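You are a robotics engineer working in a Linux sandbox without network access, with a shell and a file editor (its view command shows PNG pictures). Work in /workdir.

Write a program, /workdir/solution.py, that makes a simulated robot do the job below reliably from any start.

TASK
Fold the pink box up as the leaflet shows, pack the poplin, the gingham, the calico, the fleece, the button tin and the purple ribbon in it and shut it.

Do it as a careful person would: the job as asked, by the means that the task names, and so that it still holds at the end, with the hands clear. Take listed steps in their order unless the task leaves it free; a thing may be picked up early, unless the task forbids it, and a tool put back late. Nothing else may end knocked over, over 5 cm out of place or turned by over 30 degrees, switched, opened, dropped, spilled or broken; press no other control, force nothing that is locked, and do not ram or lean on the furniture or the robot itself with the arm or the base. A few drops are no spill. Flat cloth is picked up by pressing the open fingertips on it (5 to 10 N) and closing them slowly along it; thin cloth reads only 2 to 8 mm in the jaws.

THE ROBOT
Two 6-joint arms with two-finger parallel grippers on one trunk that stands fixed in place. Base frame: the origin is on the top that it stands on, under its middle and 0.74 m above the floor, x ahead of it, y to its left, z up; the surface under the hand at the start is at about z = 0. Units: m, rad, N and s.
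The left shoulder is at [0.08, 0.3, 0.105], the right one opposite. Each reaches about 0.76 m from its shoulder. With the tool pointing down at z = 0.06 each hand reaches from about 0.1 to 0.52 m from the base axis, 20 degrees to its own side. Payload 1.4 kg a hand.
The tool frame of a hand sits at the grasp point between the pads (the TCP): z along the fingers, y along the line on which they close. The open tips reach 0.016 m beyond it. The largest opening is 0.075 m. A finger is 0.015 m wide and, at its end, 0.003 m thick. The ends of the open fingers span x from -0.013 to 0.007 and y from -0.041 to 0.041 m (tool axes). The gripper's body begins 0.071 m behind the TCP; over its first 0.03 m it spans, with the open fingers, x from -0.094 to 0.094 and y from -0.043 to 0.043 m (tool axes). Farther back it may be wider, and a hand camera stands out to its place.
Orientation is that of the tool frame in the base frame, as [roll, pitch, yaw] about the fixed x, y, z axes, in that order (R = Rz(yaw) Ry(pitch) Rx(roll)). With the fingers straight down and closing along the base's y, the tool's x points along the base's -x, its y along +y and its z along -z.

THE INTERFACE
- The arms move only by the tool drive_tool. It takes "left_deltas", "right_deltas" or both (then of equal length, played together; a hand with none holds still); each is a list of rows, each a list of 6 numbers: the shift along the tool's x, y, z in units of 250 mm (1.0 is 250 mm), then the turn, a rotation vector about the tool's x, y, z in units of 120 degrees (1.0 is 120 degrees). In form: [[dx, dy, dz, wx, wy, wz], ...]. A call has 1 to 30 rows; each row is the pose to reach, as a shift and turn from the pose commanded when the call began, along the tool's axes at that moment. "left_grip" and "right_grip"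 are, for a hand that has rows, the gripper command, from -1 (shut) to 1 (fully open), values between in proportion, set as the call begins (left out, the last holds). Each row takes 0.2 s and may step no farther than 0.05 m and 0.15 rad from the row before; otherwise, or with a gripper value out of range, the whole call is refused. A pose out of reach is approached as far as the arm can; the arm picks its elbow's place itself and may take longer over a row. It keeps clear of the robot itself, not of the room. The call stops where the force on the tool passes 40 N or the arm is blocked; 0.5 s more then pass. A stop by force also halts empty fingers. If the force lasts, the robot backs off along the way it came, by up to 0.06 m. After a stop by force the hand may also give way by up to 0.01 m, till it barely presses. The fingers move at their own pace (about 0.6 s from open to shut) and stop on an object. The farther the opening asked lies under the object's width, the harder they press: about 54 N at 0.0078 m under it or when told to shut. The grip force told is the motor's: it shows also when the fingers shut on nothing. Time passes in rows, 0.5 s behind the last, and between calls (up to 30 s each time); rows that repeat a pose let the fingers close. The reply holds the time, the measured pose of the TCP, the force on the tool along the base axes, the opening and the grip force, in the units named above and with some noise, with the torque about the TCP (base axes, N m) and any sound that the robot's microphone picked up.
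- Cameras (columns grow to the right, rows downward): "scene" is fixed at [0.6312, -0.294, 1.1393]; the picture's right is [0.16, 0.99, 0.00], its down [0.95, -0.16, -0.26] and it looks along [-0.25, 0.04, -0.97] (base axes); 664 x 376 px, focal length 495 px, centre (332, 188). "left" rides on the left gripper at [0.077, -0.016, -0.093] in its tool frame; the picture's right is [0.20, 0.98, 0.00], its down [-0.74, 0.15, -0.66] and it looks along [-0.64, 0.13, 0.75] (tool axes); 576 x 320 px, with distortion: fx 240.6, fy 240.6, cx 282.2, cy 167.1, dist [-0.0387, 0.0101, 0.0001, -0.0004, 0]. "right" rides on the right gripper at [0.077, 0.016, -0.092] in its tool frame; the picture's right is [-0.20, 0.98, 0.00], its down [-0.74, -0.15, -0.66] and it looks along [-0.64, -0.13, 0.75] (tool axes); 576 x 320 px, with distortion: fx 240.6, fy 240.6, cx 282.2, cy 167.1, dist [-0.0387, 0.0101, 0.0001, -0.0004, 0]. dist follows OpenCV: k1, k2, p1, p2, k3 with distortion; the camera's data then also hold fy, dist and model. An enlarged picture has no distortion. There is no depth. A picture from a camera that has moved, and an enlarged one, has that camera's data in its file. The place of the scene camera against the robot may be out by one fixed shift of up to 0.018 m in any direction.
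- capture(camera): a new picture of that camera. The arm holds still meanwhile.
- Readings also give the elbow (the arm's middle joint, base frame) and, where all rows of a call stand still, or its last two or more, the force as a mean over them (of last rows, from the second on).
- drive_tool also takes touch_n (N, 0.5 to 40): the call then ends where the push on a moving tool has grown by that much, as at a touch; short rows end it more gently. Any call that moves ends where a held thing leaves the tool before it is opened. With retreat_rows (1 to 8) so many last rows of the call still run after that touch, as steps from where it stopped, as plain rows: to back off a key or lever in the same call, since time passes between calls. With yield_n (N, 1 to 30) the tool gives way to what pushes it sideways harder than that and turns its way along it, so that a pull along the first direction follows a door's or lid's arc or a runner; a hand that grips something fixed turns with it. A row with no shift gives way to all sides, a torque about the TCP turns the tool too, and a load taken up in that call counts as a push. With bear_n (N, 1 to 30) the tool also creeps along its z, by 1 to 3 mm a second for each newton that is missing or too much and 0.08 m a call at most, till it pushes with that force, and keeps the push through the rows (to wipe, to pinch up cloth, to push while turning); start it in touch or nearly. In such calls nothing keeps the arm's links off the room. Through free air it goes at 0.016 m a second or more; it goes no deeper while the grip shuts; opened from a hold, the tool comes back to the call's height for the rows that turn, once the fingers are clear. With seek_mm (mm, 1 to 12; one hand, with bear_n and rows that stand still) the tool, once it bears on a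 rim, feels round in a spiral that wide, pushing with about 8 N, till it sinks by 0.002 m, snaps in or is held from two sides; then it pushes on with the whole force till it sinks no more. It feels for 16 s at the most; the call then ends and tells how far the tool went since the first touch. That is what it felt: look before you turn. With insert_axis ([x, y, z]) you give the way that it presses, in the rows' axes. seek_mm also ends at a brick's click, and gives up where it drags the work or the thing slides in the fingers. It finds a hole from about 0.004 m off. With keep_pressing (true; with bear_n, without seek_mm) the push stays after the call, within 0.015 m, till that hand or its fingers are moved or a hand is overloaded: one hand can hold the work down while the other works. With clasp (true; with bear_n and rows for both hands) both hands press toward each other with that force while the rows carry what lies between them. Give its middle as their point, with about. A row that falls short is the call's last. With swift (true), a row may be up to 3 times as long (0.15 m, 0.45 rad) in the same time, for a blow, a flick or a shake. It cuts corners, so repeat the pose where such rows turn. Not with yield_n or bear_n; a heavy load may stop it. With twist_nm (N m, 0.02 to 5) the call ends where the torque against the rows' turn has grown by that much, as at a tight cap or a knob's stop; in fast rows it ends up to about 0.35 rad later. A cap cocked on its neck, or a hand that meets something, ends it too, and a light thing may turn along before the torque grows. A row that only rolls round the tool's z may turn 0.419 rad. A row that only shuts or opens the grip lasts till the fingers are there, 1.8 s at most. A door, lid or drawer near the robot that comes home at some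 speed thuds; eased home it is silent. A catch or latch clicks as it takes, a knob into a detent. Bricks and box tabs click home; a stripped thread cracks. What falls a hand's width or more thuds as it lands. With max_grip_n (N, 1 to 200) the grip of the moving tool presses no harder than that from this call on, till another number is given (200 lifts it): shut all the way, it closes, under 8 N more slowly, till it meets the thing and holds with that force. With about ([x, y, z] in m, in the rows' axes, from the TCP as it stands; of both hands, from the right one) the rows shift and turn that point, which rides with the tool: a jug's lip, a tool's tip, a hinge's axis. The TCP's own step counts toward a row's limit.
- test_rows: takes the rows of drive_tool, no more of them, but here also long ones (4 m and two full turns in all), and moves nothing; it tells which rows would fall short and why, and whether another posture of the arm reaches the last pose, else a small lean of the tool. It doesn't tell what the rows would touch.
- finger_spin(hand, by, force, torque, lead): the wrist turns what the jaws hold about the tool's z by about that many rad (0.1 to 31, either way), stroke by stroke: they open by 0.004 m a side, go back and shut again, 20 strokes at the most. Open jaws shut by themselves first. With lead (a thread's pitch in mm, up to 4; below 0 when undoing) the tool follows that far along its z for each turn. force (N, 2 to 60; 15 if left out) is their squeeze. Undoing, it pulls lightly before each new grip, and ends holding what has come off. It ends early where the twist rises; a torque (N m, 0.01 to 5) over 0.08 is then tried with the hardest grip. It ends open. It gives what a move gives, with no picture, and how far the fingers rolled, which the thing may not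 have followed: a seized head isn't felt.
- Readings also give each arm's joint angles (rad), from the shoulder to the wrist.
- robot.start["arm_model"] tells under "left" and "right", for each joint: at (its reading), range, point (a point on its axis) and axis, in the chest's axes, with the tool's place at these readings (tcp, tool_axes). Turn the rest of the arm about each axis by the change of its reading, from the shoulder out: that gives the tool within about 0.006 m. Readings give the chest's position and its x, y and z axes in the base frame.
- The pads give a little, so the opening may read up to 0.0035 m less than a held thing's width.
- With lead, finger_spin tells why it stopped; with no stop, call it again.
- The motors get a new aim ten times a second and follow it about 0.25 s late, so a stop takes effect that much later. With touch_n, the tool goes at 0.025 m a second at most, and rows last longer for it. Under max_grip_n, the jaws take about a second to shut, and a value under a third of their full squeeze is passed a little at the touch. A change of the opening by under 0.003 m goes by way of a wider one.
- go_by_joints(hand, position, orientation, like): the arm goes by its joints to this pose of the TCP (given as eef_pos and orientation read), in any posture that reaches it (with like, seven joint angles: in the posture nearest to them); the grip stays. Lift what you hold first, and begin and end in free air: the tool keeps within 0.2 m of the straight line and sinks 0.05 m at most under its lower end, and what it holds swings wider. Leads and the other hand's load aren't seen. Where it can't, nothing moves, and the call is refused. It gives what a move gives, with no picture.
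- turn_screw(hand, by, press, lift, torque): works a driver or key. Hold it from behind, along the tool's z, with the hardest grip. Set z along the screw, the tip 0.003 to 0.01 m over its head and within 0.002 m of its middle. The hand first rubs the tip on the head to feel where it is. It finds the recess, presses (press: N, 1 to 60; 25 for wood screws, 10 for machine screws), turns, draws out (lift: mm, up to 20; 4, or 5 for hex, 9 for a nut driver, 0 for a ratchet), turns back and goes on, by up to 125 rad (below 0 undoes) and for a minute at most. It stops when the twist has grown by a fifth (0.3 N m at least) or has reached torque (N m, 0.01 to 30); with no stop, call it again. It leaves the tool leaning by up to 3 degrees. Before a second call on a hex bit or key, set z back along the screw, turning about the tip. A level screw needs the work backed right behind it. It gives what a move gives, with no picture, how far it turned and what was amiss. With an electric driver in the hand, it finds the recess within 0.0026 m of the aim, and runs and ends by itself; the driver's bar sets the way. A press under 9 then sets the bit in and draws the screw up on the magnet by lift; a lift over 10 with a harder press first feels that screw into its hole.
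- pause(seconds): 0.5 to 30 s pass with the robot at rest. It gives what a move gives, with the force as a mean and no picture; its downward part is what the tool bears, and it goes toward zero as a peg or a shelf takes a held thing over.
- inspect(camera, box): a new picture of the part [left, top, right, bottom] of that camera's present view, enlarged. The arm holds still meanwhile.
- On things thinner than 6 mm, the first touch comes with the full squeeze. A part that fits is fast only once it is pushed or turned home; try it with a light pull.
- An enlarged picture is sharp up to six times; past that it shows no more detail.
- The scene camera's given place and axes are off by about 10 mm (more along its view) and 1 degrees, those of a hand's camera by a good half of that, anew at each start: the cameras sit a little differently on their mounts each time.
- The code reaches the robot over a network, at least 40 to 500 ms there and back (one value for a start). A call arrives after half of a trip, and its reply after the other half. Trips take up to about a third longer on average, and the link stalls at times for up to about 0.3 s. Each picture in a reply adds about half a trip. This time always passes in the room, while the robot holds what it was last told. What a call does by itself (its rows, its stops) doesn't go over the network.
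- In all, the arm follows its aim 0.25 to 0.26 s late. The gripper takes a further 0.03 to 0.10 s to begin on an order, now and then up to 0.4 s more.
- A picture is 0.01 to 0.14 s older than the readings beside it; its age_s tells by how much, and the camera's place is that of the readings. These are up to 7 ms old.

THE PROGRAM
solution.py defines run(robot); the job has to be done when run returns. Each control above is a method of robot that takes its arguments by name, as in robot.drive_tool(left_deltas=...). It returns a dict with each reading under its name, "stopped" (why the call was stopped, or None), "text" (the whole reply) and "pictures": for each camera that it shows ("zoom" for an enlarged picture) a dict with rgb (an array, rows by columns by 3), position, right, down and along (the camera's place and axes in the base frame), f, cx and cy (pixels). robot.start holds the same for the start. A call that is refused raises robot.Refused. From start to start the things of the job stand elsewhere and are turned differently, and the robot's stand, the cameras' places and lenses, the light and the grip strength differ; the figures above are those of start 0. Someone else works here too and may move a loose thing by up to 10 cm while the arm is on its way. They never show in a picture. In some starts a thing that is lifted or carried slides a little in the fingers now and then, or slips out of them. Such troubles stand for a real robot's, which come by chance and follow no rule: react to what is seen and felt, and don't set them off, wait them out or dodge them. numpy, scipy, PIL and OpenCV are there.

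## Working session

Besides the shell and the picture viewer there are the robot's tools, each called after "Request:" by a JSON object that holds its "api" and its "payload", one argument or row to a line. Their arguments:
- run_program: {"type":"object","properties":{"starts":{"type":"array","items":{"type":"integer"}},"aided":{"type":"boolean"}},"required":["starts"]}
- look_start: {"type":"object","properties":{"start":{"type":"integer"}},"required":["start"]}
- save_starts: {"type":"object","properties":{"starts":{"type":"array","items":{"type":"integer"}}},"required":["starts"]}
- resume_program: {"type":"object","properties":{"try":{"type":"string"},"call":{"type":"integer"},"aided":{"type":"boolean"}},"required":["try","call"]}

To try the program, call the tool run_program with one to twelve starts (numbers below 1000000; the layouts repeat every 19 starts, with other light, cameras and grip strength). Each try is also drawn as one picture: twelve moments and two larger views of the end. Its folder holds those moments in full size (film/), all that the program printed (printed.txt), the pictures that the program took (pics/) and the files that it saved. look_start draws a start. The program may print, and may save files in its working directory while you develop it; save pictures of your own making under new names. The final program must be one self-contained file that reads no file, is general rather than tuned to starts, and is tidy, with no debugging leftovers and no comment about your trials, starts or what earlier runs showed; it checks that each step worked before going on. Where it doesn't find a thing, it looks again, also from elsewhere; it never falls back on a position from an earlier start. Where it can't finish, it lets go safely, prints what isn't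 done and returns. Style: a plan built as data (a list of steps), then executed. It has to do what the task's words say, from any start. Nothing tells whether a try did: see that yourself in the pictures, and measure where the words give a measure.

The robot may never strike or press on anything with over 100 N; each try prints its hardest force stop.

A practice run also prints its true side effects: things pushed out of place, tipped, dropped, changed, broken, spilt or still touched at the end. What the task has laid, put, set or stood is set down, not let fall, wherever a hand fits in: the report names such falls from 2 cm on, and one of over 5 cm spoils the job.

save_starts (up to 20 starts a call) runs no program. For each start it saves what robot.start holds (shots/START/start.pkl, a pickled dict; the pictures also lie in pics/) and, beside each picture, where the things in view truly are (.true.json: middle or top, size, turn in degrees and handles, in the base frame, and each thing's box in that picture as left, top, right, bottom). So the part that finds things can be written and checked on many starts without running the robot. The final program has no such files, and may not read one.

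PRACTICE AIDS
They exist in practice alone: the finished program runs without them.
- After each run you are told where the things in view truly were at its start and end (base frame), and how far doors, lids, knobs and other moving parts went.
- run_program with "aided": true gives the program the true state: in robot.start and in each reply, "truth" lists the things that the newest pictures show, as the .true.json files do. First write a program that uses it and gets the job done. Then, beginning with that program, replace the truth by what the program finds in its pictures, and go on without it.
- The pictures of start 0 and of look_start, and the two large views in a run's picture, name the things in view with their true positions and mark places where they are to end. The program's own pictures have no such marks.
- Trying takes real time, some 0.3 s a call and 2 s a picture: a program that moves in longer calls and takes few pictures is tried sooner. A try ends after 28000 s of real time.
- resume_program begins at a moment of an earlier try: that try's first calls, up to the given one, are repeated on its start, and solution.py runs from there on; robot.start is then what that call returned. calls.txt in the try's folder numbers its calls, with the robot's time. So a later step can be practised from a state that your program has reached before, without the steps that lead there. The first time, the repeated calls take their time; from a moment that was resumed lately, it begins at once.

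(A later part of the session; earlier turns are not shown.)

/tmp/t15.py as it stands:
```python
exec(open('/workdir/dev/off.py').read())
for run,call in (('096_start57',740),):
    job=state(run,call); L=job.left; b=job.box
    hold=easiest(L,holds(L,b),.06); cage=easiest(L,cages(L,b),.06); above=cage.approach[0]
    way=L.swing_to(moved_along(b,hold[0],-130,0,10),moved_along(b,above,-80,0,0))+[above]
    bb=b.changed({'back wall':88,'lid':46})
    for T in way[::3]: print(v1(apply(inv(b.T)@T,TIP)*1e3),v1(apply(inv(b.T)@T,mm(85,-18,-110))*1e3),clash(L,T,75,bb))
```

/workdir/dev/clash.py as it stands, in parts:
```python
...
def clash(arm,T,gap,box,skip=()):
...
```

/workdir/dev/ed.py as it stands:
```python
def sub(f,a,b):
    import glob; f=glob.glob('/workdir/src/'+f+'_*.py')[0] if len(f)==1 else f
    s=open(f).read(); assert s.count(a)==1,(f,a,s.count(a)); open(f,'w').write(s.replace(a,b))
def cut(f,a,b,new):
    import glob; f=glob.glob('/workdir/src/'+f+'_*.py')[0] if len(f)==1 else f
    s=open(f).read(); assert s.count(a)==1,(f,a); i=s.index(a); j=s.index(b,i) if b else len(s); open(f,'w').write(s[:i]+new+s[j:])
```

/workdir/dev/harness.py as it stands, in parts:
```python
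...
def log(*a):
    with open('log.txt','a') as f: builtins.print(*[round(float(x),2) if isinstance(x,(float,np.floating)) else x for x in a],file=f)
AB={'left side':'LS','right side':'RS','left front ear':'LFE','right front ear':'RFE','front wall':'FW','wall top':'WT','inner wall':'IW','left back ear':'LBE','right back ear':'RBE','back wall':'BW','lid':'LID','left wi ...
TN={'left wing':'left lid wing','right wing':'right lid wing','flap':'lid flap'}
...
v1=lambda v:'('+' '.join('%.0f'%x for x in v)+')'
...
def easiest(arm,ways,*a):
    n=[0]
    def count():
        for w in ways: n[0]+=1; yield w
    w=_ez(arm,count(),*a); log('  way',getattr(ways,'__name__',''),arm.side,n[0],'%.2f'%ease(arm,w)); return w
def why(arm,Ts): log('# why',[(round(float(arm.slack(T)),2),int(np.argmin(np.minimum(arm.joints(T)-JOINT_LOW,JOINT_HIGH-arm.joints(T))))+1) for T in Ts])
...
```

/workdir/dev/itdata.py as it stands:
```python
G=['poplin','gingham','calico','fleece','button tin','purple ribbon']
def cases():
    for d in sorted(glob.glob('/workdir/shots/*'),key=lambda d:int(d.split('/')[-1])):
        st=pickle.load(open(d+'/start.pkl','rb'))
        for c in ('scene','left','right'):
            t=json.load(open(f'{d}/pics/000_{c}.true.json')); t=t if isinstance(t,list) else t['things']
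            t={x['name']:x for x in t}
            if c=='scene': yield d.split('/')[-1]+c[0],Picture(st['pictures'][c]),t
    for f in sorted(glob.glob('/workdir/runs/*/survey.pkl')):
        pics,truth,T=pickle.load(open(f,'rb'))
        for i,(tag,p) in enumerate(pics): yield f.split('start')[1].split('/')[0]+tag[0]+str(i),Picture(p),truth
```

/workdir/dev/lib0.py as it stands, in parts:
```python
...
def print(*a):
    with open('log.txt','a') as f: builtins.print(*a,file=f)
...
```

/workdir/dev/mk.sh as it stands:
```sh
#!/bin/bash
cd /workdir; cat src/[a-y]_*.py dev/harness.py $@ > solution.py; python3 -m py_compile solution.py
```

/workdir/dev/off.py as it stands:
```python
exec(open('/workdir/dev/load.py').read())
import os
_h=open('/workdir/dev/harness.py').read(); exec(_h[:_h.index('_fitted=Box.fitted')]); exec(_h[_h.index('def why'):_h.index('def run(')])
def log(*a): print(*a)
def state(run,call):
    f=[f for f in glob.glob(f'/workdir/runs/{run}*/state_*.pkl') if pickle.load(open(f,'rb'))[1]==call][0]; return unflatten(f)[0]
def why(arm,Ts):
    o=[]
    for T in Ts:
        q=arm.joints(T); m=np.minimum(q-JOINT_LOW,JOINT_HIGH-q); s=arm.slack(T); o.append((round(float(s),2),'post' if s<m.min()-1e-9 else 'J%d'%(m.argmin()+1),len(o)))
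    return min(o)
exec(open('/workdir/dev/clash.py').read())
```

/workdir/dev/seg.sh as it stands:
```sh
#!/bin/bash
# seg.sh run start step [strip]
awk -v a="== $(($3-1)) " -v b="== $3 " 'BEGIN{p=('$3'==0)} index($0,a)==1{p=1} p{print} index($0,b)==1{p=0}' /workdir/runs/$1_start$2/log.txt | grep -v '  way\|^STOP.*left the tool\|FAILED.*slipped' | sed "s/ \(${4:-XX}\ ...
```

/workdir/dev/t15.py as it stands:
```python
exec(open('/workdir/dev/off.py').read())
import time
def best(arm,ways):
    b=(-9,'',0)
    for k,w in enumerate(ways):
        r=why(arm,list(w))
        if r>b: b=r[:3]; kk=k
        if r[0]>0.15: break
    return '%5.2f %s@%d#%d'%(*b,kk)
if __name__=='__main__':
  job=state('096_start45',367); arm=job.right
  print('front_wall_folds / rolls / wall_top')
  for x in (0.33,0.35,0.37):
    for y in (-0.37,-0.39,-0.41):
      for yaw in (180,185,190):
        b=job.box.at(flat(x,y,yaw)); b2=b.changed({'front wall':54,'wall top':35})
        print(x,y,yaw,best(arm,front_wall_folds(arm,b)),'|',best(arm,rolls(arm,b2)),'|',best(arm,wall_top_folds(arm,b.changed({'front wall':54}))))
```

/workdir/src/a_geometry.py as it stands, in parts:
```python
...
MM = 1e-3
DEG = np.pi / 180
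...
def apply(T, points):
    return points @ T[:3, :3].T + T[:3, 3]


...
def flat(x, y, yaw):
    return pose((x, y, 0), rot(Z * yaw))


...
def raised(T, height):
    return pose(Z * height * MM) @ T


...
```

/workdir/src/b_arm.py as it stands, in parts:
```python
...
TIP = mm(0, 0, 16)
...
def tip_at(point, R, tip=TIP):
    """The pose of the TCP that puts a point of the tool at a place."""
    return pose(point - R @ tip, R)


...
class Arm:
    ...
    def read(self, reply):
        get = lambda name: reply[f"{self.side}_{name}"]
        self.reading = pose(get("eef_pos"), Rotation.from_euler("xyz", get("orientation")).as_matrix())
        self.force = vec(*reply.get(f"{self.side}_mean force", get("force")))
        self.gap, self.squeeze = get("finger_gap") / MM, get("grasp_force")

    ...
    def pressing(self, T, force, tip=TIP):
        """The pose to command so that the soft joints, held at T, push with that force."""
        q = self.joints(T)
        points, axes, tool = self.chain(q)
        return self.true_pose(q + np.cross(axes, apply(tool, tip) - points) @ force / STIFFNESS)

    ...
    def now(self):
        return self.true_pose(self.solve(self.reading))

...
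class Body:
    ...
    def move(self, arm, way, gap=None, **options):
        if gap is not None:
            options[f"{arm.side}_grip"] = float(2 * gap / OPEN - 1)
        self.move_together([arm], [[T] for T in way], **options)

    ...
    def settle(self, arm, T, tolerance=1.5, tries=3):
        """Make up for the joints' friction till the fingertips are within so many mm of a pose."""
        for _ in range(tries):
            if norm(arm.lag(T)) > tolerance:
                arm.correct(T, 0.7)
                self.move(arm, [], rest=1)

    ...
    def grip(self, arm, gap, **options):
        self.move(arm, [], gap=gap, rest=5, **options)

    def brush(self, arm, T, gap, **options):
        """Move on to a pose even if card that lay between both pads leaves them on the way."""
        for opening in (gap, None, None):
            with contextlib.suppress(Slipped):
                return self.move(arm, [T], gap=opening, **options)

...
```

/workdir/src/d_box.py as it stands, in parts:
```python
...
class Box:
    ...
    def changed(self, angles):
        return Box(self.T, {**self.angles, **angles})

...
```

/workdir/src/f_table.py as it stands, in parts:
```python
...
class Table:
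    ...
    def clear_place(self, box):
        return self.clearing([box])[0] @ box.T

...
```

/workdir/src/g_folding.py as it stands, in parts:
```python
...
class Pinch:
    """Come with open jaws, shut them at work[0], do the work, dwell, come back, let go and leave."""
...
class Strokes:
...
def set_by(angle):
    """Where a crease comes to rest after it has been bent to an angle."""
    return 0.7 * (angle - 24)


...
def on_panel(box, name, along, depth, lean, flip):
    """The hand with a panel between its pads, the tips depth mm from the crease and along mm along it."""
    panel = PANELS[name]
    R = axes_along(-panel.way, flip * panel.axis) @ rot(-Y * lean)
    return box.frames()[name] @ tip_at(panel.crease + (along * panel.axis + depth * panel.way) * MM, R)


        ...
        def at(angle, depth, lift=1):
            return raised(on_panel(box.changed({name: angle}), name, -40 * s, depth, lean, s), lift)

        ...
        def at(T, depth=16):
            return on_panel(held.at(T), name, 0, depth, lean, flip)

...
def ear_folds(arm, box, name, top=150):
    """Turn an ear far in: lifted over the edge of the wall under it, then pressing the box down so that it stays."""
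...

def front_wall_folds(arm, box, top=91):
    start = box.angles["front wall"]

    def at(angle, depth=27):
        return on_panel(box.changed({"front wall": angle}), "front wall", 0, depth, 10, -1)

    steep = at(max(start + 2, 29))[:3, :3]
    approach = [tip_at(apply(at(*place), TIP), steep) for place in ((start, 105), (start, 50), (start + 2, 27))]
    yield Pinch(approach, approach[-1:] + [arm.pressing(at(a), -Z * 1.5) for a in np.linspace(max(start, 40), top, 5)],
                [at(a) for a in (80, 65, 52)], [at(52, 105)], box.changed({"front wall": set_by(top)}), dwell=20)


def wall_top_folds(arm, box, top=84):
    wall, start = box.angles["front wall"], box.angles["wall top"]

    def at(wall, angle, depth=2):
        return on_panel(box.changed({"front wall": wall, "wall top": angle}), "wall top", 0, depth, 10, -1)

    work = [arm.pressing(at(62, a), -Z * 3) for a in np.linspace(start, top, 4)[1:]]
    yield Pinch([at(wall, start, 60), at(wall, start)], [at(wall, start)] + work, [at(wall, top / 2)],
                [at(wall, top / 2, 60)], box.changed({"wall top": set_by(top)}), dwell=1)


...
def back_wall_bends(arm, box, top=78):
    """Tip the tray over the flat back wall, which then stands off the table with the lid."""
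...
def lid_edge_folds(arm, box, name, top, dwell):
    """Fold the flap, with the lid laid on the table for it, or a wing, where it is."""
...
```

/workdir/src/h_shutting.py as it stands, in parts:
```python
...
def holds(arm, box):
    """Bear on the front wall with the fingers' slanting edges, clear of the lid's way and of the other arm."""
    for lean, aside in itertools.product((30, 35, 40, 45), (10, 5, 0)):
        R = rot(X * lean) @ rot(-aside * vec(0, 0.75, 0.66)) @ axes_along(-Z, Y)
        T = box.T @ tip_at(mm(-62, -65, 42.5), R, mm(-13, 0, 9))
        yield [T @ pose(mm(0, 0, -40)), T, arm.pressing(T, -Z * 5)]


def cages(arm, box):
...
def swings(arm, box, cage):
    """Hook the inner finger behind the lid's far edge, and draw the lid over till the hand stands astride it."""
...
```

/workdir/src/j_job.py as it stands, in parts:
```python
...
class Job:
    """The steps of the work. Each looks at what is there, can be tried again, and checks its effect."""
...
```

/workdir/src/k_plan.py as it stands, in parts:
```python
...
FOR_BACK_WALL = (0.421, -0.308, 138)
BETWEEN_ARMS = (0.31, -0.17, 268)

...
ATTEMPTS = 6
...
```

```bash
cd /workdir && for s in 57 49; do echo "--- $s"; dev/seg.sh 096 $s 23 'LS\|RS\|FW\|WT\|IW\|LFE\|RFE\|LBE\|RBE\|FL' | head -52 | grep -v aim | cut -c1-150; done; echo; for d in runs/095* runs/096*; do awk '/^== 22/{p=1} p&&/swing_lid r|tuck_wings l/{print; n++} n==2{exit}' $d/log.txt | sed "s/ \(LS\|RS\|FW\|WT\|IW\|LFE\|RFE\|LBE\|RBE\|FL\|LW\|RW\)-\?[0-9]*//g; s/gap [0-9./]* //" | sed "s/^/${d:5:3}_${d:14} /" | cut -c1-130; done
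```

```text
--- 57
== 22 pack the purple ribbon call 740 t 1552.2
 fit 744 0.81 d0/0.2 E[316 -178 -90.3] BW33 LID-1 LW57 RW56 | T[308 -178 -90.0 0] BW34 RW51
  chk 748 0.74 d1/0.4 E[316 -179 -90.7] | T[308 -178 -90.0 0] BW34 LW51 RW51
  chk 753 0.85 d2/0.3 E[317 -178 -90.6] | T[308 -178 -90.0 0] RW51
   . 754 swing_lid l tip (-62 -54 40) lag (10 7 23) F (1 -0 6) gap 50.0/0.0 T[307 -178 -90.0 0] RW51
   . 756 swing_lid r tip (90 -7 94) lag (-1 10 3) F (-0 1 2) gap 75.0/0.8 T[304 -178 -92.0 0] LW51 RW51
   . 757 swing_lid l tip (-193 -69 88) lag (1 1 1) F (2 -1 -0) gap 50.0/0.1 T[304 -179 -92.0 0] LID46 LW51 RW51
   . 759 tuck_wings l tip (-109 -8 119) lag (-1 1 1) F (-2 -1 0) gap 75.0/0.0 T[245 -164 -112.0 0] BW69 LID30 LW51 RW51
   . 760 settle l tip (-109 -8 119) lag (-1 0 1) F (0 0 -1) gap 75.0/0.0 T[245 -164 -112.0 0] BW69 LID30 LW51 RW51
   . 761 settle l tip (-109 -9 118) lag (-1 -1 -1) F (-0 1 -0) gap 75.0/0.1 T[245 -164 -112.0 0] BW69 LID30 LW51 RW51
   . 762 tuck_wings l tip (-89 -8 94) lag (1 -0 1) F (-2 -2 -1) gap 75.0/0.1 T[236 -153 -118.0 0] BW61 LID28 LW48 RW51
   . 763 tuck_wings l tip (-89 -9 93) lag (1 1 1) F (-0 -0 1) gap 75.0/0.2 T[236 -153 -118.0 0] BW61 LID28 LW48 RW51
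   . 763 tuck_wings r tip (91 -9 93) lag (1 1 0) F (1 0 0) gap 75.0/0.1 T[236 -153 -118.0 0] BW61 LID28 LW48 RW51
   . 764 tuck_wings l tip (-80 -8 93) lag (-2 0 -2) F (2 2 2) gap 75.0/0.0 T[233 -147 -122.0 0] BW60 LID27 LW48 RW51
   . 764 tuck_wings r tip (81 -8 94) lag (2 2 -1) F (0 0 -0) gap 75.0/0.0 T[233 -147 -122.0 0] BW60 LID27 LW48 RW51
   . 765 tuck_wings l tip (-76 -7 98) lag (-4 -2 -5) F (1 1 0) gap 75.0/0.0 T[233 -147 -123.0 0] BW59 LID26 LW48 RW51
   . 765 tuck_wings r tip (76 -4 100) lag (3 3 -2) F (1 -0 -0) gap 75.0/0.1 T[233 -147 -123.0 0] BW59 LID26 LW48 RW51
   . 766 tuck_wings l tip (-70 -4 103) lag (-7 -1 -4) F (-0 0 -1) gap 75.0/0.0 T[231 -147 -124.0 0] BW58 LID26 LW48 RW51
   . 766 tuck_wings r tip (71 -1 104) lag (5 4 -1) F (2 1 0) gap 75.0/0.1 T[231 -147 -124.0 0] BW58 LID26 LW48 RW51
   . 767 tuck_wings l tip (-65 -4 106) lag (-11 -1 -4) F (-1 -1 -0) gap 75.0/0.1 T[229 -146 -124.0 0] BW58 LID26 LW48 RW51
   . 767 tuck_wings r tip (66 2 105) lag (8 7 -1) F (2 1 1) gap 74.8/0.1 T[229 -146 -124.0 0] BW58 LID26 LW48 RW51
   . 768 tuck_wings l tip (-60 -5 110) lag (-14 -2 -0) F (-4 -1 0) gap 74.8/0.0 T[225 -146 -126.0 0] BW57 LID26 LW48 RW51
   . 768 tuck_wings r tip (62 3 105) lag (11 8 -2) F (3 2 -0) gap 74.6/0.0 T[225 -146 -126.0 0] BW57 LID26 LW48 RW51
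   . 769 tuck_wings l tip (-60 -7 102) lag (-13 -1 -4) F (-2 -0 0) gap 74.6/0.1 T[224 -146 -127.0 0] BW55 LID28 LW48 RW51
   . 769 tuck_wings r tip (60 3 103) lag (10 12 0) F (3 3 3) gap 74.8/0.0 T[224 -146 -127.0 0] BW55 LID28 LW48 RW51
   . 770 tuck_wings l tip (-52 -12 75) lag (7 11 10) F (1 -0 2) gap 75.0/0.0 T[210 -138 -134.0 0] BW53 LID31 LW42 RW51
   . 770 tuck_wings r tip (62 -21 64) lag (2 4 1) F (-0 1 1) gap 75.0/0.1 T[210 -138 -134.0 0] BW53 LID31 LW42 RW51
   . 771 tuck_wings l tip (-185 -15 100) lag (-3 6 -5) F (2 3 1) gap 75.0/0.1 T[208 -137 -134.0 0] LID24 LW40 RW51
   . 771 tuck_wings r tip (178 -26 104) lag (-4 -6 -1) F (-1 -0 0) gap 75.0/0.0 T[208 -137 -134.0 0] LID24 LW40 RW51
 fit 776 0.13 d69/24.1 E[257 -142 -114.4] BW93 LID50 LW86 RW87 | T[208 -137 -134.0 0] BW49 LID24 LW40 RW51
 fit 776 0.13 d69/24.1 E[257 -142 -114.4] BW93 LID50 LW86 RW87 | T[208 -137 -134.0 0] BW49 LID24 LW40 RW51
 fit 776 0.15 d74/28.6 E[268 -122 -61.7] BW75 LID37 LW57 RW57 | T[208 -137 -134.0 0] BW49 LID24 LW40 RW51
 fit 776 0.34 d20/10.3 E[251 -172 -135.0] BW112 LID24 LW87 RW56 | T[208 -137 -134.0 0] BW49 LID24 LW40 RW51
 fit 776 0.29 d4/0.4 E[208 -173 -45.7] BW30 LID4 LW57 RW74 | T[208 -137 -134.0 0] BW49 LID24 LW40 RW51
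 fit 781 0.14 d69/20.9 E[255 -144 -69.4] BW80 LID30 LW86 RW87 | T[208 -137 -134.0 0] LID24 LW40
 fit 781 0.14 d69/20.9 E[255 -144 -69.4] BW80 LID30 LW86 RW87 | T[208 -137 -134.0 0] LID24 LW40
 fit 781 0.11 d59/10.4 E[261 -157 -100.7] BW64 LID40 LW57 RW63 | T[208 -137 -134.0 0] LID24 LW40
 fit 781 0.60 d26/11.2 E[231 -152 -134.2] BW134 LID39 LW86 RW79 | T[208 -137 -134.0 0] LID24 LW40
--- 49
== 22 pack the purple ribbon call 672 t 1447.7
 fit 676 0.87 d1/0.2 E[316 -206 -91.7] BW33 LID1 LW55 RW55 | T[321 -202 -92.0 0] BW34 RW51
  chk 680 0.71 d1/0.3 E[316 -207 -91.4] | T[321 -202 -92.0 0] BW34 LW51 RW51
  chk 685 0.73 d1/0.3 E[317 -206 -91.4] | T[321 -202 -92.0 0] RW51
   . 686 swing_lid l tip (-63 -54 40) lag (10 8 24) F (0 -1 5) gap 49.9/0.0 T[321 -202 -92.0 0] RW51
   . 688 swing_lid r tip (90 -9 96) lag (-1 8 5) F (1 2 2) gap 75.0/0.8 T[320 -202 -92.0 0] LW51 RW51
   . 689 swing_lid l tip (-193 -69 87) lag (0 2 -0) F (1 -0 1) gap 49.9/0.1 T[320 -202 -92.0 0] LID47 LW51 RW51
   . 691 tuck_wings l tip (-108 -9 120) lag (-0 -1 2) F (-3 -2 -2) gap 75.0/0.1 T[320 -202 -92.0 0] LID47 LW51 RW51
   . 692 settle l tip (-108 -8 119) lag (0 0 1) F (1 1 2) gap 75.0/0.1 T[320 -202 -92.0 0] LID47 LW51 RW51
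   . 693 tuck_wings l tip (-90 -7 94) lag (0 1 1) F (-1 -2 -0) gap 75.0/0.0 T[320 -202 -92.0 0] LID48 LW51 RW51
   . 694 tuck_wings l tip (-89 -8 93) lag (2 3 2) F (-1 -1 0) gap 75.0/0.2 T[320 -202 -92.0 0] LID48 LW51 RW51
   . 694 tuck_wings r tip (89 -9 94) lag (-1 2 1) F (1 -0 -0) gap 75.0/0.2 T[320 -202 -92.0 0] LID48 LW51 RW51
   . 695 tuck_wings l tip (-82 -8 94) lag (-4 2 -1) F (-1 -1 0) gap 75.0/0.0 T[320 -202 -92.0 0] LID48 LW51 RW51
   . 695 tuck_wings r tip (81 -8 95) lag (2 2 -0) F (1 1 1) gap 75.0/0.1 T[320 -202 -92.0 0] LID48 LW51 RW51
   . 696 tuck_wings l tip (-79 -4 97) lag (-7 1 -5) F (0 0 -0) gap 75.0/0.1 T[319 -202 -92.0 0] LID44 LW58 RW54
   . 696 tuck_wings r tip (80 -5 99) lag (6 2 -3) F (2 0 1) gap 75.0/0.5 T[319 -202 -92.0 0] LID44 LW58 RW54
   . 697 tuck_wings l tip (-74 -1 102) lag (-11 3 -5) F (-1 1 0) gap 75.0/0.1 T[319 -202 -92.0 0] LID40 LW71 RW63
   . 697 tuck_wings r tip (75 -1 104) lag (10 4 -2) F (2 1 1) gap 75.0/0.3 T[319 -202 -92.0 0] LID40 LW71 RW63
   . 698 tuck_wings l tip (-70 -1 103) lag (-16 2 -6) F (-2 0 0) gap 75.0/0.0 T[318 -201 -92.0 0] LID40 LW80 RW76
   . 698 tuck_wings r tip (69 -1 104) lag (11 4 -3) F (2 -1 -0) gap 75.0/0.3 T[318 -201 -92.0 0] LID40 LW80 RW76
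   . 699 tuck_wings l tip (-66 -1 104) lag (-19 2 -6) F (-5 0 -1) gap 75.0/0.2 T[317 -201 -92.0 0] LID40 LW89 RW88
   . 699 tuck_wings r tip (62 -1 105) lag (11 5 -3) F (4 -1 1) gap 75.0/0.2 T[317 -201 -92.0 0] LID40 LW89 RW88
   . 700 tuck_wings l tip (-63 -4 100) lag (-17 3 -6) F (-3 1 1) gap 75.0/0.4 T[318 -201 -92.0 0] LID43 LW92 RW90
   . 700 tuck_wings r tip (61 -4 101) lag (11 5 -2) F (4 1 2) gap 75.0/0.2 T[318 -201 -92.0 0] LID43 LW92 RW90
   . 701 tuck_wings l tip (-59 -22 62) lag (-1 1 -2) F (-0 1 1) gap 75.0/0.1 T[321 -203 -94.0 0] LID66 LW97 RW95
   . 701 tuck_wings r tip (60 -25 63) lag (0 0 1) F (2 0 1) gap 75.0/0.4 T[321 -203 -94.0 0] LID66 LW97 RW95
   . 702 tuck_wings l tip (-174 -18 107) lag (7 2 2) F (1 0 0) gap 75.0/0.0 T[318 -204 -92.0 0] LW86 RW86
   . 702 tuck_wings r tip (176 -18 106) lag (-5 2 1) F (-2 -0 -1) gap 74.8/0.0 T[318 -204 -92.0 0] LW86 RW86
 fit 707 0.82 d3/0.5 E[313 -207 -92.2] BW90 LID62 LW84 RW85 | T[318 -204 -92.0 0] LID62 RW86
== 23 tuck the lid's wings in call 708 t 1536.7

095_38    . 746 swing_lid r tip (88 -9 95) lag (-2 8 4) F (-1 1 1) T[313 -172 -91.0 0]
095_38    . 749 tuck_wings l tip (-109 -9 119) lag (-1 -0 1) F (1 1 0) T[313 -172 -91.0 0] LID48
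095_39    . 733 swing_lid r tip (89 -6 95) lag (-1 11 3) F (-1 2 0) T[320 -213 -92.0 0]
095_39    . 736 tuck_wings l tip (-109 -6 119) lag (-1 2 1) F (-3 -2 -2) T[319 -213 -92.0 0] LID47
095_47    . 900 swing_lid r tip (90 -7 94) lag (-0 9 3) F (1 2 1) T[320 -261 -95.0 0]
095_51    . 783 swing_lid r tip (90 -7 92) lag (-0 10 1) F (0 1 2) T[309 -207 -92.0 0]
095_51    . 786 tuck_wings l tip (-109 -10 120) lag (-1 -2 2) F (-3 -2 -2) T[309 -207 -92.0 0] LID49
095_52    . 732 swing_lid r tip (90 -9 93) lag (-1 8 2) F (0 -2 1) T[308 -180 -91.0 0]
095_52    . 735 tuck_wings l tip (-109 -9 119) lag (-1 -1 1) F (-2 -1 -1) T[308 -180 -91.0 0] LID49
095_54    . 788 swing_lid r tip (90 -9 93) lag (-1 7 2) F (0 0 2) T[320 -200 -90.0 0]
095_54    . 791 tuck_wings l tip (-109 -9 121) lag (-1 -0 3) F (-3 -3 -2) T[320 -200 -90.0 0] LID49
096_48    . 726 swing_lid r tip (90 -8 94) lag (-0 9 3) F (1 2 1) T[318 -204 -92.0 0]
096_48    . 729 tuck_wings l tip (-109 -9 120) lag (-2 -0 2) F (-2 -1 -2) T[318 -204 -92.0 0] LID48
096_49    . 688 swing_lid r tip (90 -9 96) lag (-1 8 5) F (1 2 2) T[320 -202 -92.0 0]
096_49    . 691 tuck_wings l tip (-108 -9 120) lag (-0 -1 2) F (-3 -2 -2) T[320 -202 -92.0 0] LID47
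096_53    . 707 swing_lid r tip (89 -9 94) lag (-2 8 3) F (-0 1 2) T[309 -173 -92.0 0]
096_53    . 710 tuck_wings l tip (-108 -6 119) lag (0 2 1) F (-2 -2 -1) T[309 -173 -92.0 0] LID49
096_55    . 759 swing_lid r tip (88 -8 95) lag (-2 8 4) F (1 3 1) T[317 -213 -90.0 0]
096_55    . 762 tuck_wings l tip (-109 -9 120) lag (-1 -0 2) F (-5 -3 -1) T[316 -213 -90.0 0] LID48
096_56    . 739 swing_lid r tip (90 -8 94) lag (-1 8 3) F (0 2 2) T[327 -186 -92.0 0]
096_56    . 742 tuck_wings l tip (-108 -9 118) lag (-0 -1 0) F (-3 -3 -1) T[327 -186 -92.0 0] LID48
096_57    . 756 swing_lid r tip (90 -7 94) lag (-1 10 3) F (-0 1 2) T[304 -178 -92.0 0]
096_57    . 759 tuck_wings l tip (-109 -8 119) lag (-1 1 1) F (-2 -1 0) T[245 -164 -112.0 0] BW69 LID30
096_92    . 722 swing_lid r tip (90 -10 93) lag (-0 6 3) F (-0 1 -0) T[330 -186 -92.0 0]
096_92    . 725 tuck_wings l tip (-109 -8 118) lag (-1 -0 -0) F (-2 -1 -1) T[329 -186 -92.0 0] LID50
```

```bash
cd /workdir && cat > dev/t16.py <<'E'
__name__='x'
exec(open('/workdir/dev/t15.py').read())
def first(arm,ways,e=0.06):
    b=(-9,)
    for k,w in enumerate(ways):
        r=why(arm,list(w))
        if r>b: b=r[:3]; kk=k
        if r[0]>e: break
    return '%5.2f %4s@%-2d#%d'%(*b,kk)
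job=state('096_start47',775); L,R=job.left,job.right
for y in (-0.17,-0.215,-0.265):
 for x in (0.295,0.315):
  for yaw in (264,268,272,276,280):
    T=flat(x,y,yaw); b=job.box.at(T)
    try: c=easiest(R,cages(R,b),0.06); s=first(R,swings(R,b,c))
    except Failed: s='-'
    print(v1(T[:2,3]*1e3),yaw,'cL',first(L,cages(L,b)),'cR',first(R,cages(R,b)),'hold',first(L,holds(L,b)),'swing',s)
E
time python3 dev/t16.py
```

```text
(295 -170) 264 cL  0.49   J4@0 #0 cR  0.14 post@12#1 hold  0.14   J6@1 #1 swing  0.17   J4@0 #2
(295 -170) 268 cL  0.52   J4@0 #0 cR  0.15 post@12#1 hold  0.14   J6@1 #0 swing  0.10   J4@0 #2
(295 -170) 272 cL  0.51 post@12#0 cR  0.17 post@12#1 hold  0.24   J6@1 #0 swing  0.23   J4@0 #3
(295 -170) 276 cL  0.45   J6@8 #0 cR  0.18   J4@0 #1 hold  0.32 post@0 #0 swing  0.16   J4@0 #3
(295 -170) 280 cL  0.37   J6@7 #0 cR  0.16   J4@0 #1 hold  0.33 post@0 #0 swing  0.26   J4@15#4
(315 -170) 264 cL  0.46   J4@0 #0 cR  0.23 post@12#1 hold  0.08   J6@1 #1 swing  0.26   J4@0 #3
(315 -170) 268 cL  0.49   J4@0 #0 cR  0.23   J4@0 #1 hold  0.08   J6@1 #0 swing  0.19   J4@0 #3
(315 -170) 272 cL  0.52   J4@0 #0 cR  0.21   J4@0 #1 hold  0.18   J6@1 #0 swing  0.30   J4@15#4
(315 -170) 276 cL  0.49   J6@8 #0 cR  0.18   J4@0 #1 hold  0.28   J6@1 #0 swing  0.23   J3@0 #4
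(315 -170) 280 cL  0.41   J6@7 #0 cR  0.15   J4@0 #1 hold  0.37   J6@1 #0 swing  0.25   J4@15#5
(295 -215) 264 cL  0.42   J4@0 #0 cR  0.09 post@12#1 hold  0.16   J6@1 #1 swing  0.08   J4@0 #2
(295 -215) 268 cL  0.46   J4@0 #0 cR  0.12 post@12#1 hold  0.15   J6@1 #0 swing  0.20 post@15#3
(295 -215) 272 cL  0.48   J6@8 #0 cR  0.15   J4@0 #1 hold  0.25   J6@1 #0 swing  0.16   J4@0 #3
(295 -215) 276 cL  0.40   J6@8 #0 cR  0.13   J4@0 #1 hold  0.34   J6@1 #0 swing  0.08   J4@0 #3
(295 -215) 280 cL  0.32   J6@7 #0 cR  0.10   J4@0 #1 hold  0.34   J4@0 #0 swing  0.21   J4@15#4
(315 -215) 264 cL  0.38   J4@0 #0 cR  0.19 post@12#1 hold  0.11   J6@1 #1 swing  0.18   J4@0 #3
(315 -215) 268 cL  0.42   J4@0 #0 cR  0.17   J4@0 #1 hold  0.10   J6@1 #0 swing  0.08   J3@0 #3
(315 -215) 272 cL  0.46   J4@0 #0 cR  0.15   J4@0 #1 hold  0.20   J6@1 #0 swing  0.25   J4@15#4
(315 -215) 276 cL  0.44   J6@7 #0 cR  0.12   J4@0 #1 hold  0.29   J6@1 #0 swing  0.14   J3@0 #4
(315 -215) 280 cL  0.35   J6@8 #0 cR  0.10   J4@0 #1 hold  0.37   J4@0 #0 swing  0.20   J4@15#5
(295 -265) 264 cL  0.11   J3@8 #1 cR  0.13   J4@0 #1 hold  0.07   J6@1 #0 swing  0.16   J4@0 #3
(295 -265) 268 cL  0.09   J3@8 #0 cR  0.11   J4@0 #1 hold  0.17   J6@1 #0 swing  0.10   J4@0 #3
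(295 -265) 272 cL  0.19   J3@8 #0 cR  0.09   J4@0 #1 hold  0.26   J6@1 #0 swing  0.19   J4@15#4
(295 -265) 276 cL  0.26   J3@8 #0 cR  0.16 post@11#3 hold  0.18   J3@0 #0 swing  0.17   J4@15#4
(295 -265) 280 cL  0.27   J6@7 #0 cR  0.19 post@11#3 hold -0.21   J3@0 #0 swing  0.15   J4@0 #4
(315 -265) 264 cL -0.07   J3@8 #3 cR  0.13   J4@0 #1 hold  0.13   J6@1 #1 swing  0.23   J4@15#4
(315 -265) 268 cL -0.21   J3@8 #0 cR  0.11   J4@0 #1 hold  0.12   J6@1 #0 swing  0.21   J3@0 #4
(315 -265) 272 cL -0.04   J3@8 #0 cR  0.08   J4@0 #1 hold  0.22   J6@1 #0 swing  0.19   J4@15#5
(315 -265) 276 cL  0.09   J3@8 #0 cR  0.23   J4@0 #3 hold  0.19   J3@0 #0 swing  0.30   J3@0 #5
(315 -265) 280 cL  0.17   J3@8 #0 cR  0.21   J4@0 #3 hold -0.21   J3@0 #0 swing  0.21   J3@0 #5
real	0m7.174s
user	0m6.783s
sys	0m0.099s
```

```bash
cd /workdir && cp -r src old/src7 && cat > /tmp/e.py <<'E'
exec(open('/workdir/dev/ed.py').read())
# ---- more ways
cut('g','def front_wall_folds','def wall_top_folds','''def front_wall_folds(arm, box, top=91):
    start = box.angles["front wall"]
    for lean in (10, 5, 15, 0, 20):
        def at(angle, depth=27):
            return on_panel(box.changed({"front wall": angle}), "front wall", 0, depth, lean, -1)

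        steep = at(max(start + 2, 29))[:3, :3]
        approach = [tip_at(apply(at(*place), TIP), steep) for place in ((start, 105), (start, 50), (start + 2, 27))]
        yield Pinch(approach, approach[-1:] + [arm.pressing(at(a), -Z * 1.5) for a in np.linspace(max(start, 40), top, 5)],
                    [at(a) for a in (80, 65, 52)], [at(52, 105)], box.changed({"front wall": set_by(top)}), dwell=20)


''')
sub('k','BETWEEN_ARMS = (0.31, -0.17, 268)','BETWEEN_ARMS = (0.305, -0.17, 273)')
E
python3 /tmp/e.py; cat > dev/t17.py <<'E'
__name__='x'
exec(open('/workdir/dev/t15.py').read())
job=state('096_start45',367); arm=job.right
for yaw in (179,185,191):
    b=job.box.at(flat(0.35,-0.39,yaw))
    for lean,w in zip((10,5,15,0,20),front_wall_folds(arm,b)):
        print(yaw,lean,why(arm,list(w)),[clash(arm,T,24,b,('wall top','inner wall','front wall'))[0] for T in w.approach])
job=state('096_start43',382); arm=job.right
for x,y in ((0.38,-0.33),(0.41,-0.33),(0.35,-0.3),(0.38,-0.255),(0.41,-0.255)):
  for yaw in (134,142,150,158):
    T=job.table.clear_place(job.box.at(flat(x,y,yaw))); b=job.box.at(T)
    print(v1(T[:2,3]*1e3),yaw,best(arm,ear_folds(arm,b,'right back ear')),best(arm,ear_folds(arm,b,'left back ear')),best(arm,back_wall_bends(arm,b)),best(arm,lid_edge_folds(arm,b.changed({'back wall':37}),'flap',150,15)))
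E
python3 dev/t17.py; cat dev/t4.py
```

```text
179 10 (-0.14, 'J4', 0) [(43, 'table', ''), (14, 'table', ''), (3, 'table', '')]
179 5 (-0.24, 'J4', 0) [(43, 'table', ''), (14, 'table', ''), (3, 'table', '')]
179 15 (-0.03, 'J4', 0) [(42, 'table', ''), (14, 'table', ''), (3, 'table', '')]
179 0 (-0.34, 'J4', 0) [(43, 'table', ''), (15, 'table', ''), (4, 'table', '')]
179 20 (0.08, 'J4', 0) [(42, 'table', ''), (14, 'table', ''), (2, 'table', '')]
185 10 (-0.01, 'J4', 0) [(43, 'table', ''), (14, 'table', ''), (3, 'table', '')]
185 5 (-0.11, 'J4', 0) [(43, 'table', ''), (14, 'table', ''), (3, 'table', '')]
185 15 (0.1, 'J4', 0) [(42, 'table', ''), (14, 'table', ''), (3, 'table', '')]
185 0 (-0.21, 'J4', 0) [(43, 'table', ''), (15, 'table', ''), (4, 'table', '')]
185 20 (0.21, 'J4', 0) [(42, 'table', ''), (14, 'table', ''), (2, 'table', '')]
191 10 (0.11, 'J4', 0) [(43, 'table', ''), (14, 'table', ''), (3, 'table', '')]
191 5 (0.01, 'J4', 0) [(43, 'table', ''), (14, 'table', ''), (3, 'table', '')]
191 15 (0.22, 'J4', 0) [(42, 'table', ''), (14, 'table', ''), (3, 'table', '')]
191 0 (-0.09, 'J4', 0) [(43, 'table', ''), (15, 'table', ''), (4, 'table', '')]
191 20 (0.33, 'post', 5) [(42, 'table', ''), (14, 'table', ''), (2, 'table', '')]
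(385 -265) 134 -0.62 J6@3#4  0.25 J4@0#1  0.06 post@14#0  0.01 J4@18#10
(385 -265) 142 -0.27 J6@3#4  0.17 J4@0#1  0.12 post@13#0  0.15 post@6#18
(380 -260) 150  0.02 J6@3#4  0.14 J4@0#3  0.20 post@12#0  0.19 J4@0#22
(395 -300) 158  0.29 J6@3#0  0.02 J4@0#3 -0.02 J6@0#1  0.32 J4@0#30
(415 -295) 134 -0.43 J6@3#4  0.15 J4@0#1  0.12 J4@0#0  0.19 post@1#18
(415 -290) 142 -0.16 J6@3#4  0.06 J4@0#1  0.17 J4@0#0  0.26 J4@0#18
(425 -330) 150  0.26 J6@3#4 -0.13 J4@0#3  0.15 J6@15#0  0.18 J4@0#22
(410 -315) 158  0.32 J6@3#0 -0.07 J4@0#3  0.04 J6@0#1  0.34 J4@0#30
(355 -235) 134 -0.85 J6@15#6  0.24 J6@15#1 -0.10 post@14#0 -0.14 post@5#6
(350 -240) 142 -0.46 J6@3#4  0.26 J4@0#1 -0.07 post@14#0 -0.04 J4@0#14
(355 -245) 150 -0.07 post@0#4  0.18 J4@0#1  0.06 post@11#0  0.10 J4@0#22
(355 -240) 158  0.08 post@0#4  0.17 J4@0#3  0.01 J6@15#0  0.16 J4@0#26
(380 -255) 134 -0.70 J6@3#4  0.26 J4@15#1  0.02 post@14#0 -0.02 post@4#10
(380 -255) 142 -0.34 J6@3#4  0.20 J4@0#1  0.08 post@14#0  0.10 post@5#18
(380 -255) 150 -0.01 J6@3#4  0.14 J4@0#3  0.19 post@12#0  0.21 J4@0#22
(380 -250) 158  0.21 post@0#4  0.11 J4@0#3  0.09 J6@15#0  0.25 J4@0#26
(410 -255) 134 -0.68 J6@3#4  0.18 J4@15#1  0.08 J4@0#0  0.04 J4@18#14
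(410 -255) 142 -0.36 J6@3#4  0.14 J4@0#1  0.14 J4@0#0  0.18 J4@18#14
(410 -255) 150 -0.06 J6@3#4  0.05 J4@0#3  0.19 J4@0#0  0.21 J4@0#18
(410 -255) 158  0.20 J6@3#4 -0.01 J4@0#3  0.22 J6@15#0  0.20 J4@0#22
exec(open('/workdir/dev/off.py').read()); exec(open('/workdir/dev/itdata.py').read())
j=state('079',553)
for s in range(19):
    T={}
    for f in glob.glob(f'/workdir/shots/{s}/pics/*.true.json')+glob.glob(f'/workdir/shots/{s+19}/pics/*.true.json'):
        d=json.load(open(f)); d=d if isinstance(d,list) else d['things']
        for t in d: T[t['name']]=t
    if not all(g in T for g in G): print(s,'missing'); continue
    c=np.mean([T[g]['centre'] for g in G],0); yaw=np.median([T[g]['yaw'] for g in G]); ext=.11*(abs(np.cos(yaw*DEG))+abs(np.sin(yaw*DEG)))
    j.box=j.box.at(flat(.31,min(-.17,c[1]-ext-.125),268)); t0=time.time()
    for t in j.things: t.T=flat(*T[t.name]['centre'][:2],T[t.name]['yaw'])@pose(mm(8,0,8)); t.slot=None
    out=[]; tm=0
    for k,thing in enumerate(j.things):
        t0=time.time()
        lean = functools.cache(lambda i, slot: j.carrier(j.things[i], j.in_box(slot))[1])
        rest=range(k,6)
        slot = min(layouts(j.things), key=lambda slots: sum(lean(i, slots[i]) ** 2 for i in rest))[k]
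        tm=max(tm,time.time()-t0)
        goal=j.in_box(slot); a,l=j.carrier(thing,goal)
        if l==90: out.append('NONE')
        else:
            w=easiest(a,j.ways_to_take(a,thing,goal)); out.append('%s%4d l%3.0f g%d'%(a.side[0],slot[0],w.lean,w.gap))
        thing.T,thing.slot=goal,slot
    print(s,'%.2f'%j.box.T[1,3],' | '.join(out),'%.1fs'%tm)
```

```bash
cd /workdir && for d in runs/095* runs/096*; do awk '/^== 9 /{p=1} p&&/gap [0-9.]*\/[3-6][0-9]\./{print prev; print; getline; print; exit} {prev=$0}' $d/log.txt | sed "s/ \(LS\|RS\|LBE\|RBE\)-\?[0-9]*//g" | sed "s/^/${d:5:3}_${d:14} /" | cut -c1-150; done
```

```text
095_38    . 389 brush r tip (1 -62 9) lag (1 -0 -1) F (-0 -0 -0) gap 23.6/3.9 T[359 -391 -172.0 0] LFE90 RFE90 FW88 WT98 IW59
095_38    . 390 brush r tip (1 -63 9) lag (0 -1 0) F (0 -0 0) gap 8.4/51.9 T[360 -396 -171.0 0] LFE90 RFE90 FW90 WT72 IW108
095_38    . 391 grip r tip (0 -63 9) lag (-1 -1 -0) F (-1 0 0) gap 14.3/0.0 T[360 -395 -171.0 0] LFE90 RFE90 FW89 WT78 IW101
095_39    . 337 brush r tip (-1 -63 9) lag (-1 -1 -1) F (-0 0 -1) gap 23.6/3.2 T[366 -403 -171.0 1] LFE89 RFE89 FW88 WT93 IW65
095_39    . 338 brush r tip (-3 -64 10) lag (-1 -1 1) F (-0 0 -0) gap 8.4/47.0 T[368 -409 -171.0 1] LFE90 RFE90 FW90 WT73 IW108
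095_39    . 339 grip r tip (-3 -64 9) lag (-2 -1 0) F (-0 0 0) gap 14.4/0.0 T[368 -407 -171.0 0] LFE90 RFE90 FW89 WT78 IW101
095_41    . 335 brush r tip (0 -63 10) lag (0 -1 0) F (-0 1 1) gap 23.6/5.2 T[350 -392 -176.0 0] LFE90 RFE90 FW90 WT98 IW56
095_41    . 336 brush r tip (-0 -62 11) lag (-0 0 1) F (-0 -0 1) gap 8.6/38.2 T[352 -399 -176.0 0] LFE90 RFE90 FW90 WT72 IW108
095_41    . 337 grip r tip (0 -63 11) lag (-0 -0 1) F (-0 0 0) gap 13.7/0.1 T[352 -398 -176.0 0] LFE90 RFE90 FW90 WT70 IW107
095_42    . 328 brush r tip (0 -62 6) lag (0 -0 -4) F (-0 -1 -0) gap 23.4/3.6 T[360 -402 -172.0 1] LFE89 RFE89 FW88 WT84 IW74
095_42    . 329 brush r tip (-0 -63 4) lag (-0 -1 -2) F (0 -0 -0) gap 8.6/40.6 T[362 -408 -172.0 0] LFE90 RFE90 FW90 WT72 IW108
095_42    . 330 grip r tip (-0 -63 4) lag (-0 -1 -2) F (1 -0 0) gap 15.1/7.9 T[361 -406 -172.0 1] LFE89 RFE89 FW89 WT74 IW97
095_43    . 380 brush r tip (-3 -61 11) lag (-3 0 1) F (0 -0 0) gap 23.2/5.4 T[363 -397 -176.0 0] LFE90 RFE90 FW90 WT98 IW55
095_43    . 381 brush r tip (-3 -61 12) lag (-0 0 1) F (0 -0 1) gap 8.4/54.2 T[365 -404 -175.0 1] LFE90 RFE90 FW90 WT71 IW109
095_43    . 382 grip r tip (-3 -61 12) lag (-0 0 1) F (1 -0 -0) gap 14.3/0.1 T[365 -404 -175.0 0] LFE90 RFE90 FW90 WT70 IW108
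095_45    . 446 brush r tip (-2 -62 10) lag (-2 -1 -0) F (1 1 1) gap 23.8/5.0 T[359 -380 -174.0 0] LFE90 RFE90 FW90 WT98 IW56
095_45    . 447 brush r tip (-2 -62 11) lag (-1 -0 1) F (1 -0 1) gap 8.5/50.3 T[360 -388 -174.0 0] LFE90 RFE90 FW90 WT71 IW109
095_45    . 448 grip r tip (-3 -63 11) lag (-1 -1 1) F (0 -0 0) gap 14.5/0.0 T[360 -386 -174.0 0] LFE90 RFE90 FW90 WT70 IW108
095_47    . 406 brush r tip (-1 -61 9) lag (-1 1 -1) F (-0 -1 1) gap 23.6/3.7 T[362 -395 -174.0 0] LFE90 RFE90 FW89 WT98 IW58
095_47    . 407 brush r tip (-1 -60 9) lag (0 1 0) F (-0 -0 1) gap 8.3/56.5 T[363 -403 -173.0 0] LFE90 RFE90 FW90 WT72 IW108
095_47    . 408 grip r tip (-1 -60 9) lag (0 1 0) F (-0 -0 0) gap 14.5/0.0 T[363 -403 -173.0 0] LFE90 RFE90 FW89 WT78 IW101
095_51    . 402 brush r tip (1 -64 11) lag (1 -2 1) F (1 -0 1) gap 23.4/5.0 T[351 -392 -173.0 0] LFE90 RFE90 FW90 WT98 IW56
095_51    . 403 brush r tip (0 -62 11) lag (-1 2 1) F (-0 -0 2) gap 8.6/46.1 T[353 -401 -173.0 0] LFE90 RFE90 FW90 WT73 IW107
095_51    . 404 grip r tip (1 -62 11) lag (-1 1 -0) F (-0 0 0) gap 14.4/0.0 T[353 -400 -173.0 0] LFE90 RFE90 FW89 WT78 IW101
095_52    . 353 brush r tip (-1 -63 12) lag (-1 -1 2) F (-0 -1 2) gap 23.1/4.2 T[350 -400 -173.0 0] LFE90 RFE90 FW90 WT98 IW56
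095_52    . 354 brush r tip (-1 -60 12) lag (-0 2 1) F (0 -1 2) gap 8.5/46.6 T[352 -410 -173.0 0] LFE90 RFE90 FW90 WT70 IW110
095_52    . 355 grip r tip (-1 -60 12) lag (-0 2 0) F (-1 0 1) gap 14.6/2.7 T[352 -408 -173.0 0] LFE89 RFE89 FW89 WT72 IW98
095_54    . 363 brush r tip (0 -63 5) lag (0 -1 -5) F (-0 1 -2) gap 23.8/5.6 T[361 -406 -174.0 1] LFE89 RFE89 FW88 WT97 IW60
095_54    . 364 brush r tip (1 -64 4) lag (0 -2 -2) F (-0 -0 0) gap 8.4/59.2 T[361 -412 -173.0 0] LFE90 RFE90 FW90 WT72 IW108
095_54    . 365 grip r tip (1 -64 3) lag (1 -1 -2) F (0 0 0) gap 14.2/0.1 T[361 -411 -174.0 0] LFE90 RFE90 FW89 WT78 IW101
096_41    . 343 brush r tip (1 -62 11) lag (1 -0 1) F (1 -0 -0) gap 23.6/4.7 T[352 -389 -173.0 0] LFE90 RFE90 FW91 WT98 IW55
096_41    . 344 brush r tip (1 -61 13) lag (-0 1 3) F (-0 -0 1) gap 8.6/48.2 T[354 -397 -172.0 0] LFE90 RFE90 FW90 WT71 IW109
096_41    . 345 grip r tip (1 -61 12) lag (-1 1 1) F (-1 -0 0) gap 14.6/5.7 T[353 -396 -173.0 0] LFE89 RFE89 FW89 WT74 IW95
096_42    . 352 brush r tip (-0 -60 9) lag (-0 2 -1) F (1 0 -1) gap 23.4/3.0 T[360 -403 -172.0 1] LFE89 RFE89 FW88 WT85 IW73
096_42    . 353 brush r tip (-0 -61 8) lag (0 -1 -1) F (-1 -0 -0) gap 8.6/46.6 T[361 -409 -172.0 0] LFE90 RFE90 FW90 WT72 IW108
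096_42    . 354 grip r tip (-0 -60 10) lag (-0 0 0) F (1 -0 0) gap 14.4/8.8 T[361 -408 -172.0 0] LFE89 RFE89 FW89 WT74 IW97
096_43    . 356 brush r tip (-2 -61 13) lag (-2 0 3) F (1 1 -0) gap 23.2/5.0 T[362 -398 -175.0 0] LFE90 RFE91 FW90 WT98 IW55
096_43    . 357 brush r tip (-2 -61 16) lag (-1 0 3) F (-0 -0 1) gap 8.4/56.9 T[364 -405 -174.0 0] LFE90 RFE90 FW90 WT72 IW108
096_43    . 358 grip r tip (-2 -61 14) lag (0 -0 2) F (-0 -0 0) gap 14.3/0.0 T[364 -404 -174.0 0] LFE90 RFE90 FW90 WT70 IW107
096_47    . 375 brush r tip (-2 -60 10) lag (-2 2 0) F (-0 0 0) gap 23.0/4.2 T[363 -410 -173.0 0] LFE89 RFE89 FW88 WT98 IW59
096_47    . 376 brush r tip (-2 -59 10) lag (0 1 -0) F (0 -0 1) gap 8.3/57.8 T[364 -417 -173.0 0] LFE90 RFE90 FW90 WT72 IW109
096_47    . 377 grip r tip (-2 -59 10) lag (0 1 -0) F (0 0 0) gap 14.5/0.0 T[364 -416 -173.0 0] LFE90 RFE90 FW89 WT78 IW101
096_48    . 388 brush r tip (-2 -61 10) lag (-2 0 -0) F (0 -0 0) gap 23.7/4.4 T[360 -396 -173.0 0] LFE90 RFE90 FW90 WT98 IW56
096_48    . 389 brush r tip (-3 -60 10) lag (-1 2 0) F (1 -0 2) gap 8.5/36.5 T[362 -405 -172.0 0] LFE90 RFE90 FW90 WT73 IW107
096_48    . 390 grip r tip (-2 -60 8) lag (0 1 -1) F (-1 0 1) gap 13.7/0.0 T[362 -404 -172.0 0] LFE90 RFE90 FW89 WT78 IW101
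096_49    . 345 brush r tip (-1 -63 9) lag (-1 -1 -1) F (1 -1 1) gap 23.8/4.3 T[360 -388 -174.0 0] LFE89 RFE89 FW88 WT98 IW58
096_49    . 346 brush r tip (-1 -61 9) lag (0 2 0) F (-0 -0 2) gap 8.6/48.4 T[361 -397 -174.0 0] LFE90 RFE90 FW90 WT73 IW108
096_49    . 347 grip r tip (-1 -62 8) lag (0 1 -0) F (0 -0 0) gap 14.5/0.0 T[361 -396 -174.0 0] LFE90 RFE90 FW89 WT78 IW101
096_53    . 348 brush r tip (-0 -63 12) lag (-0 -1 2) F (1 -0 0) gap 23.0/4.7 T[349 -389 -175.0 0] LFE90 RFE90 FW90 WT98 IW55
096_53    . 349 brush r tip (-2 -63 14) lag (-1 -0 2) F (-0 -0 1) gap 8.5/57.3 T[352 -395 -174.0 0] LFE90 RFE90 FW90 WT71 IW109
096_53    . 350 grip r tip (-1 -63 13) lag (-1 -1 2) F (0 0 0) gap 14.5/0.1 T[352 -395 -174.0 0] LFE90 RFE90 FW90 WT70 IW108
096_55    . 336 brush r tip (-1 -60 15) lag (-1 2 5) F (-1 -0 4) gap 23.0/3.2 T[363 -395 -174.0 0] LFE90 RFE90 FW89 WT98 IW53
096_55    . 337 brush r tip (-2 -56 18) lag (-1 4 4) F (0 -1 3) gap 12.1/44.4 T[364 -403 -174.0 1] LFE90 RFE90 FW89 WT73 IW98
096_55    . 338 grip r tip (-2 -58 18) lag (-1 2 3) F (0 -0 2) gap 14.8/4.9 T[364 -401 -174.0 0] LFE89 RFE89 FW88 WT79 IW88
096_56    . 377 brush r tip (-0 -62 6) lag (-0 -1 -4) F (1 0 -1) gap 23.8/10.7 T[366 -396 -174.0 1] LFE89 RFE89 FW88 WT97 IW60
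096_56    . 378 brush r tip (-1 -62 5) lag (-1 0 -1) F (-0 0 -0) gap 8.3/50.8 T[368 -403 -174.0 0] LFE90 RFE90 FW90 WT73 IW108
096_56    . 379 grip r tip (-1 -62 5) lag (-1 0 -1) F (0 0 0) gap 14.4/0.1 T[368 -402 -174.0 0] LFE90 RFE90 FW89 WT77 IW101
096_57    . 404 brush r tip (2 -63 6) lag (2 -1 -4) F (0 0 -1) gap 23.8/8.5 T[349 -395 -173.0 1] LFE89 RFE89 FW88 WT97 IW60
096_57    . 405 brush r tip (2 -63 5) lag (0 -0 -1) F (0 -0 -0) gap 8.3/54.1 T[350 -402 -172.0 1] LFE90 RFE90 FW90 WT72 IW108
096_57    . 406 grip r tip (2 -63 5) lag (-0 -0 -1) F (1 0 -0) gap 14.5/0.1 T[350 -401 -172.0 0] LFE90 RFE90 FW89 WT77 IW101
096_92    . 343 brush r tip (1 -62 5) lag (1 -1 -5) F (-1 -0 -0) gap 22.9/2.2 T[371 -395 -173.0 1] LFE89 RFE89 FW88 WT87 IW72
096_92    . 344 brush r tip (0 -63 4) lag (-0 -1 -1) F (0 -0 1) gap 8.3/58.7 T[373 -400 -173.0 0] LFE90 RFE90 FW90 WT72 IW109
096_92    . 345 grip r tip (1 -63 4) lag (-0 -1 -1) F (1 -0 -0) gap 14.3/0.0 T[373 -400 -173.0 0] LFE90 RFE90 FW89 WT77 IW101
```

```bash
cd /workdir && cat > dev/x.py <<'E'
LAST=10; ATTEMPTS=1
def squeeze_wall(self):
    arm, body = self.right, self.body
    body.brush(arm, arm.now, 0, rest=10); body.grip(arm, 14)
    log('lean', v1(self.box.T[:3,:3].T@arm.now[:3,2]/DEG))
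    for k in range(2):
        T = raised(arm.now, 13 - apply(arm.now, TIP)[2] / MM)
        body.move(arm, [T], rest=2); body.settle(arm, T)
        body.brush(arm, T, 0, rest=6)
        for f in (10, 20):
            body.brush(arm, arm.pressing(T, -Z * f), None, step=5, rest=5)
        for gap in (5, 7, 8, 9):
            body.brush(arm, arm.pressing(T, -Z * 20), gap, rest=6)
        body.grip(arm, 14)
        body.move(arm, [arm.now], step=8, rest=2)
    body.grip(arm, 22)
    body.move(arm, [raised(arm.goal, 50)], step=15)
Job.squeeze_wall = squeeze_wall
E
sed -i 's/for lean in (10, 5, 15, 0, 20):/for lean in (10, 15, 20):/' src/g_folding.py; dev/mk.sh dev/x.py; sed -i 's/flat(.31,min(-.17,c\[1\]-ext-.125),268)/flat(.305,min(-.17,c[1]-ext-.12),273)/' dev/t4.py; (python3 dev/t4.py > /tmp/t4.txt 2>&1 &)
```

```text
(no output)
```

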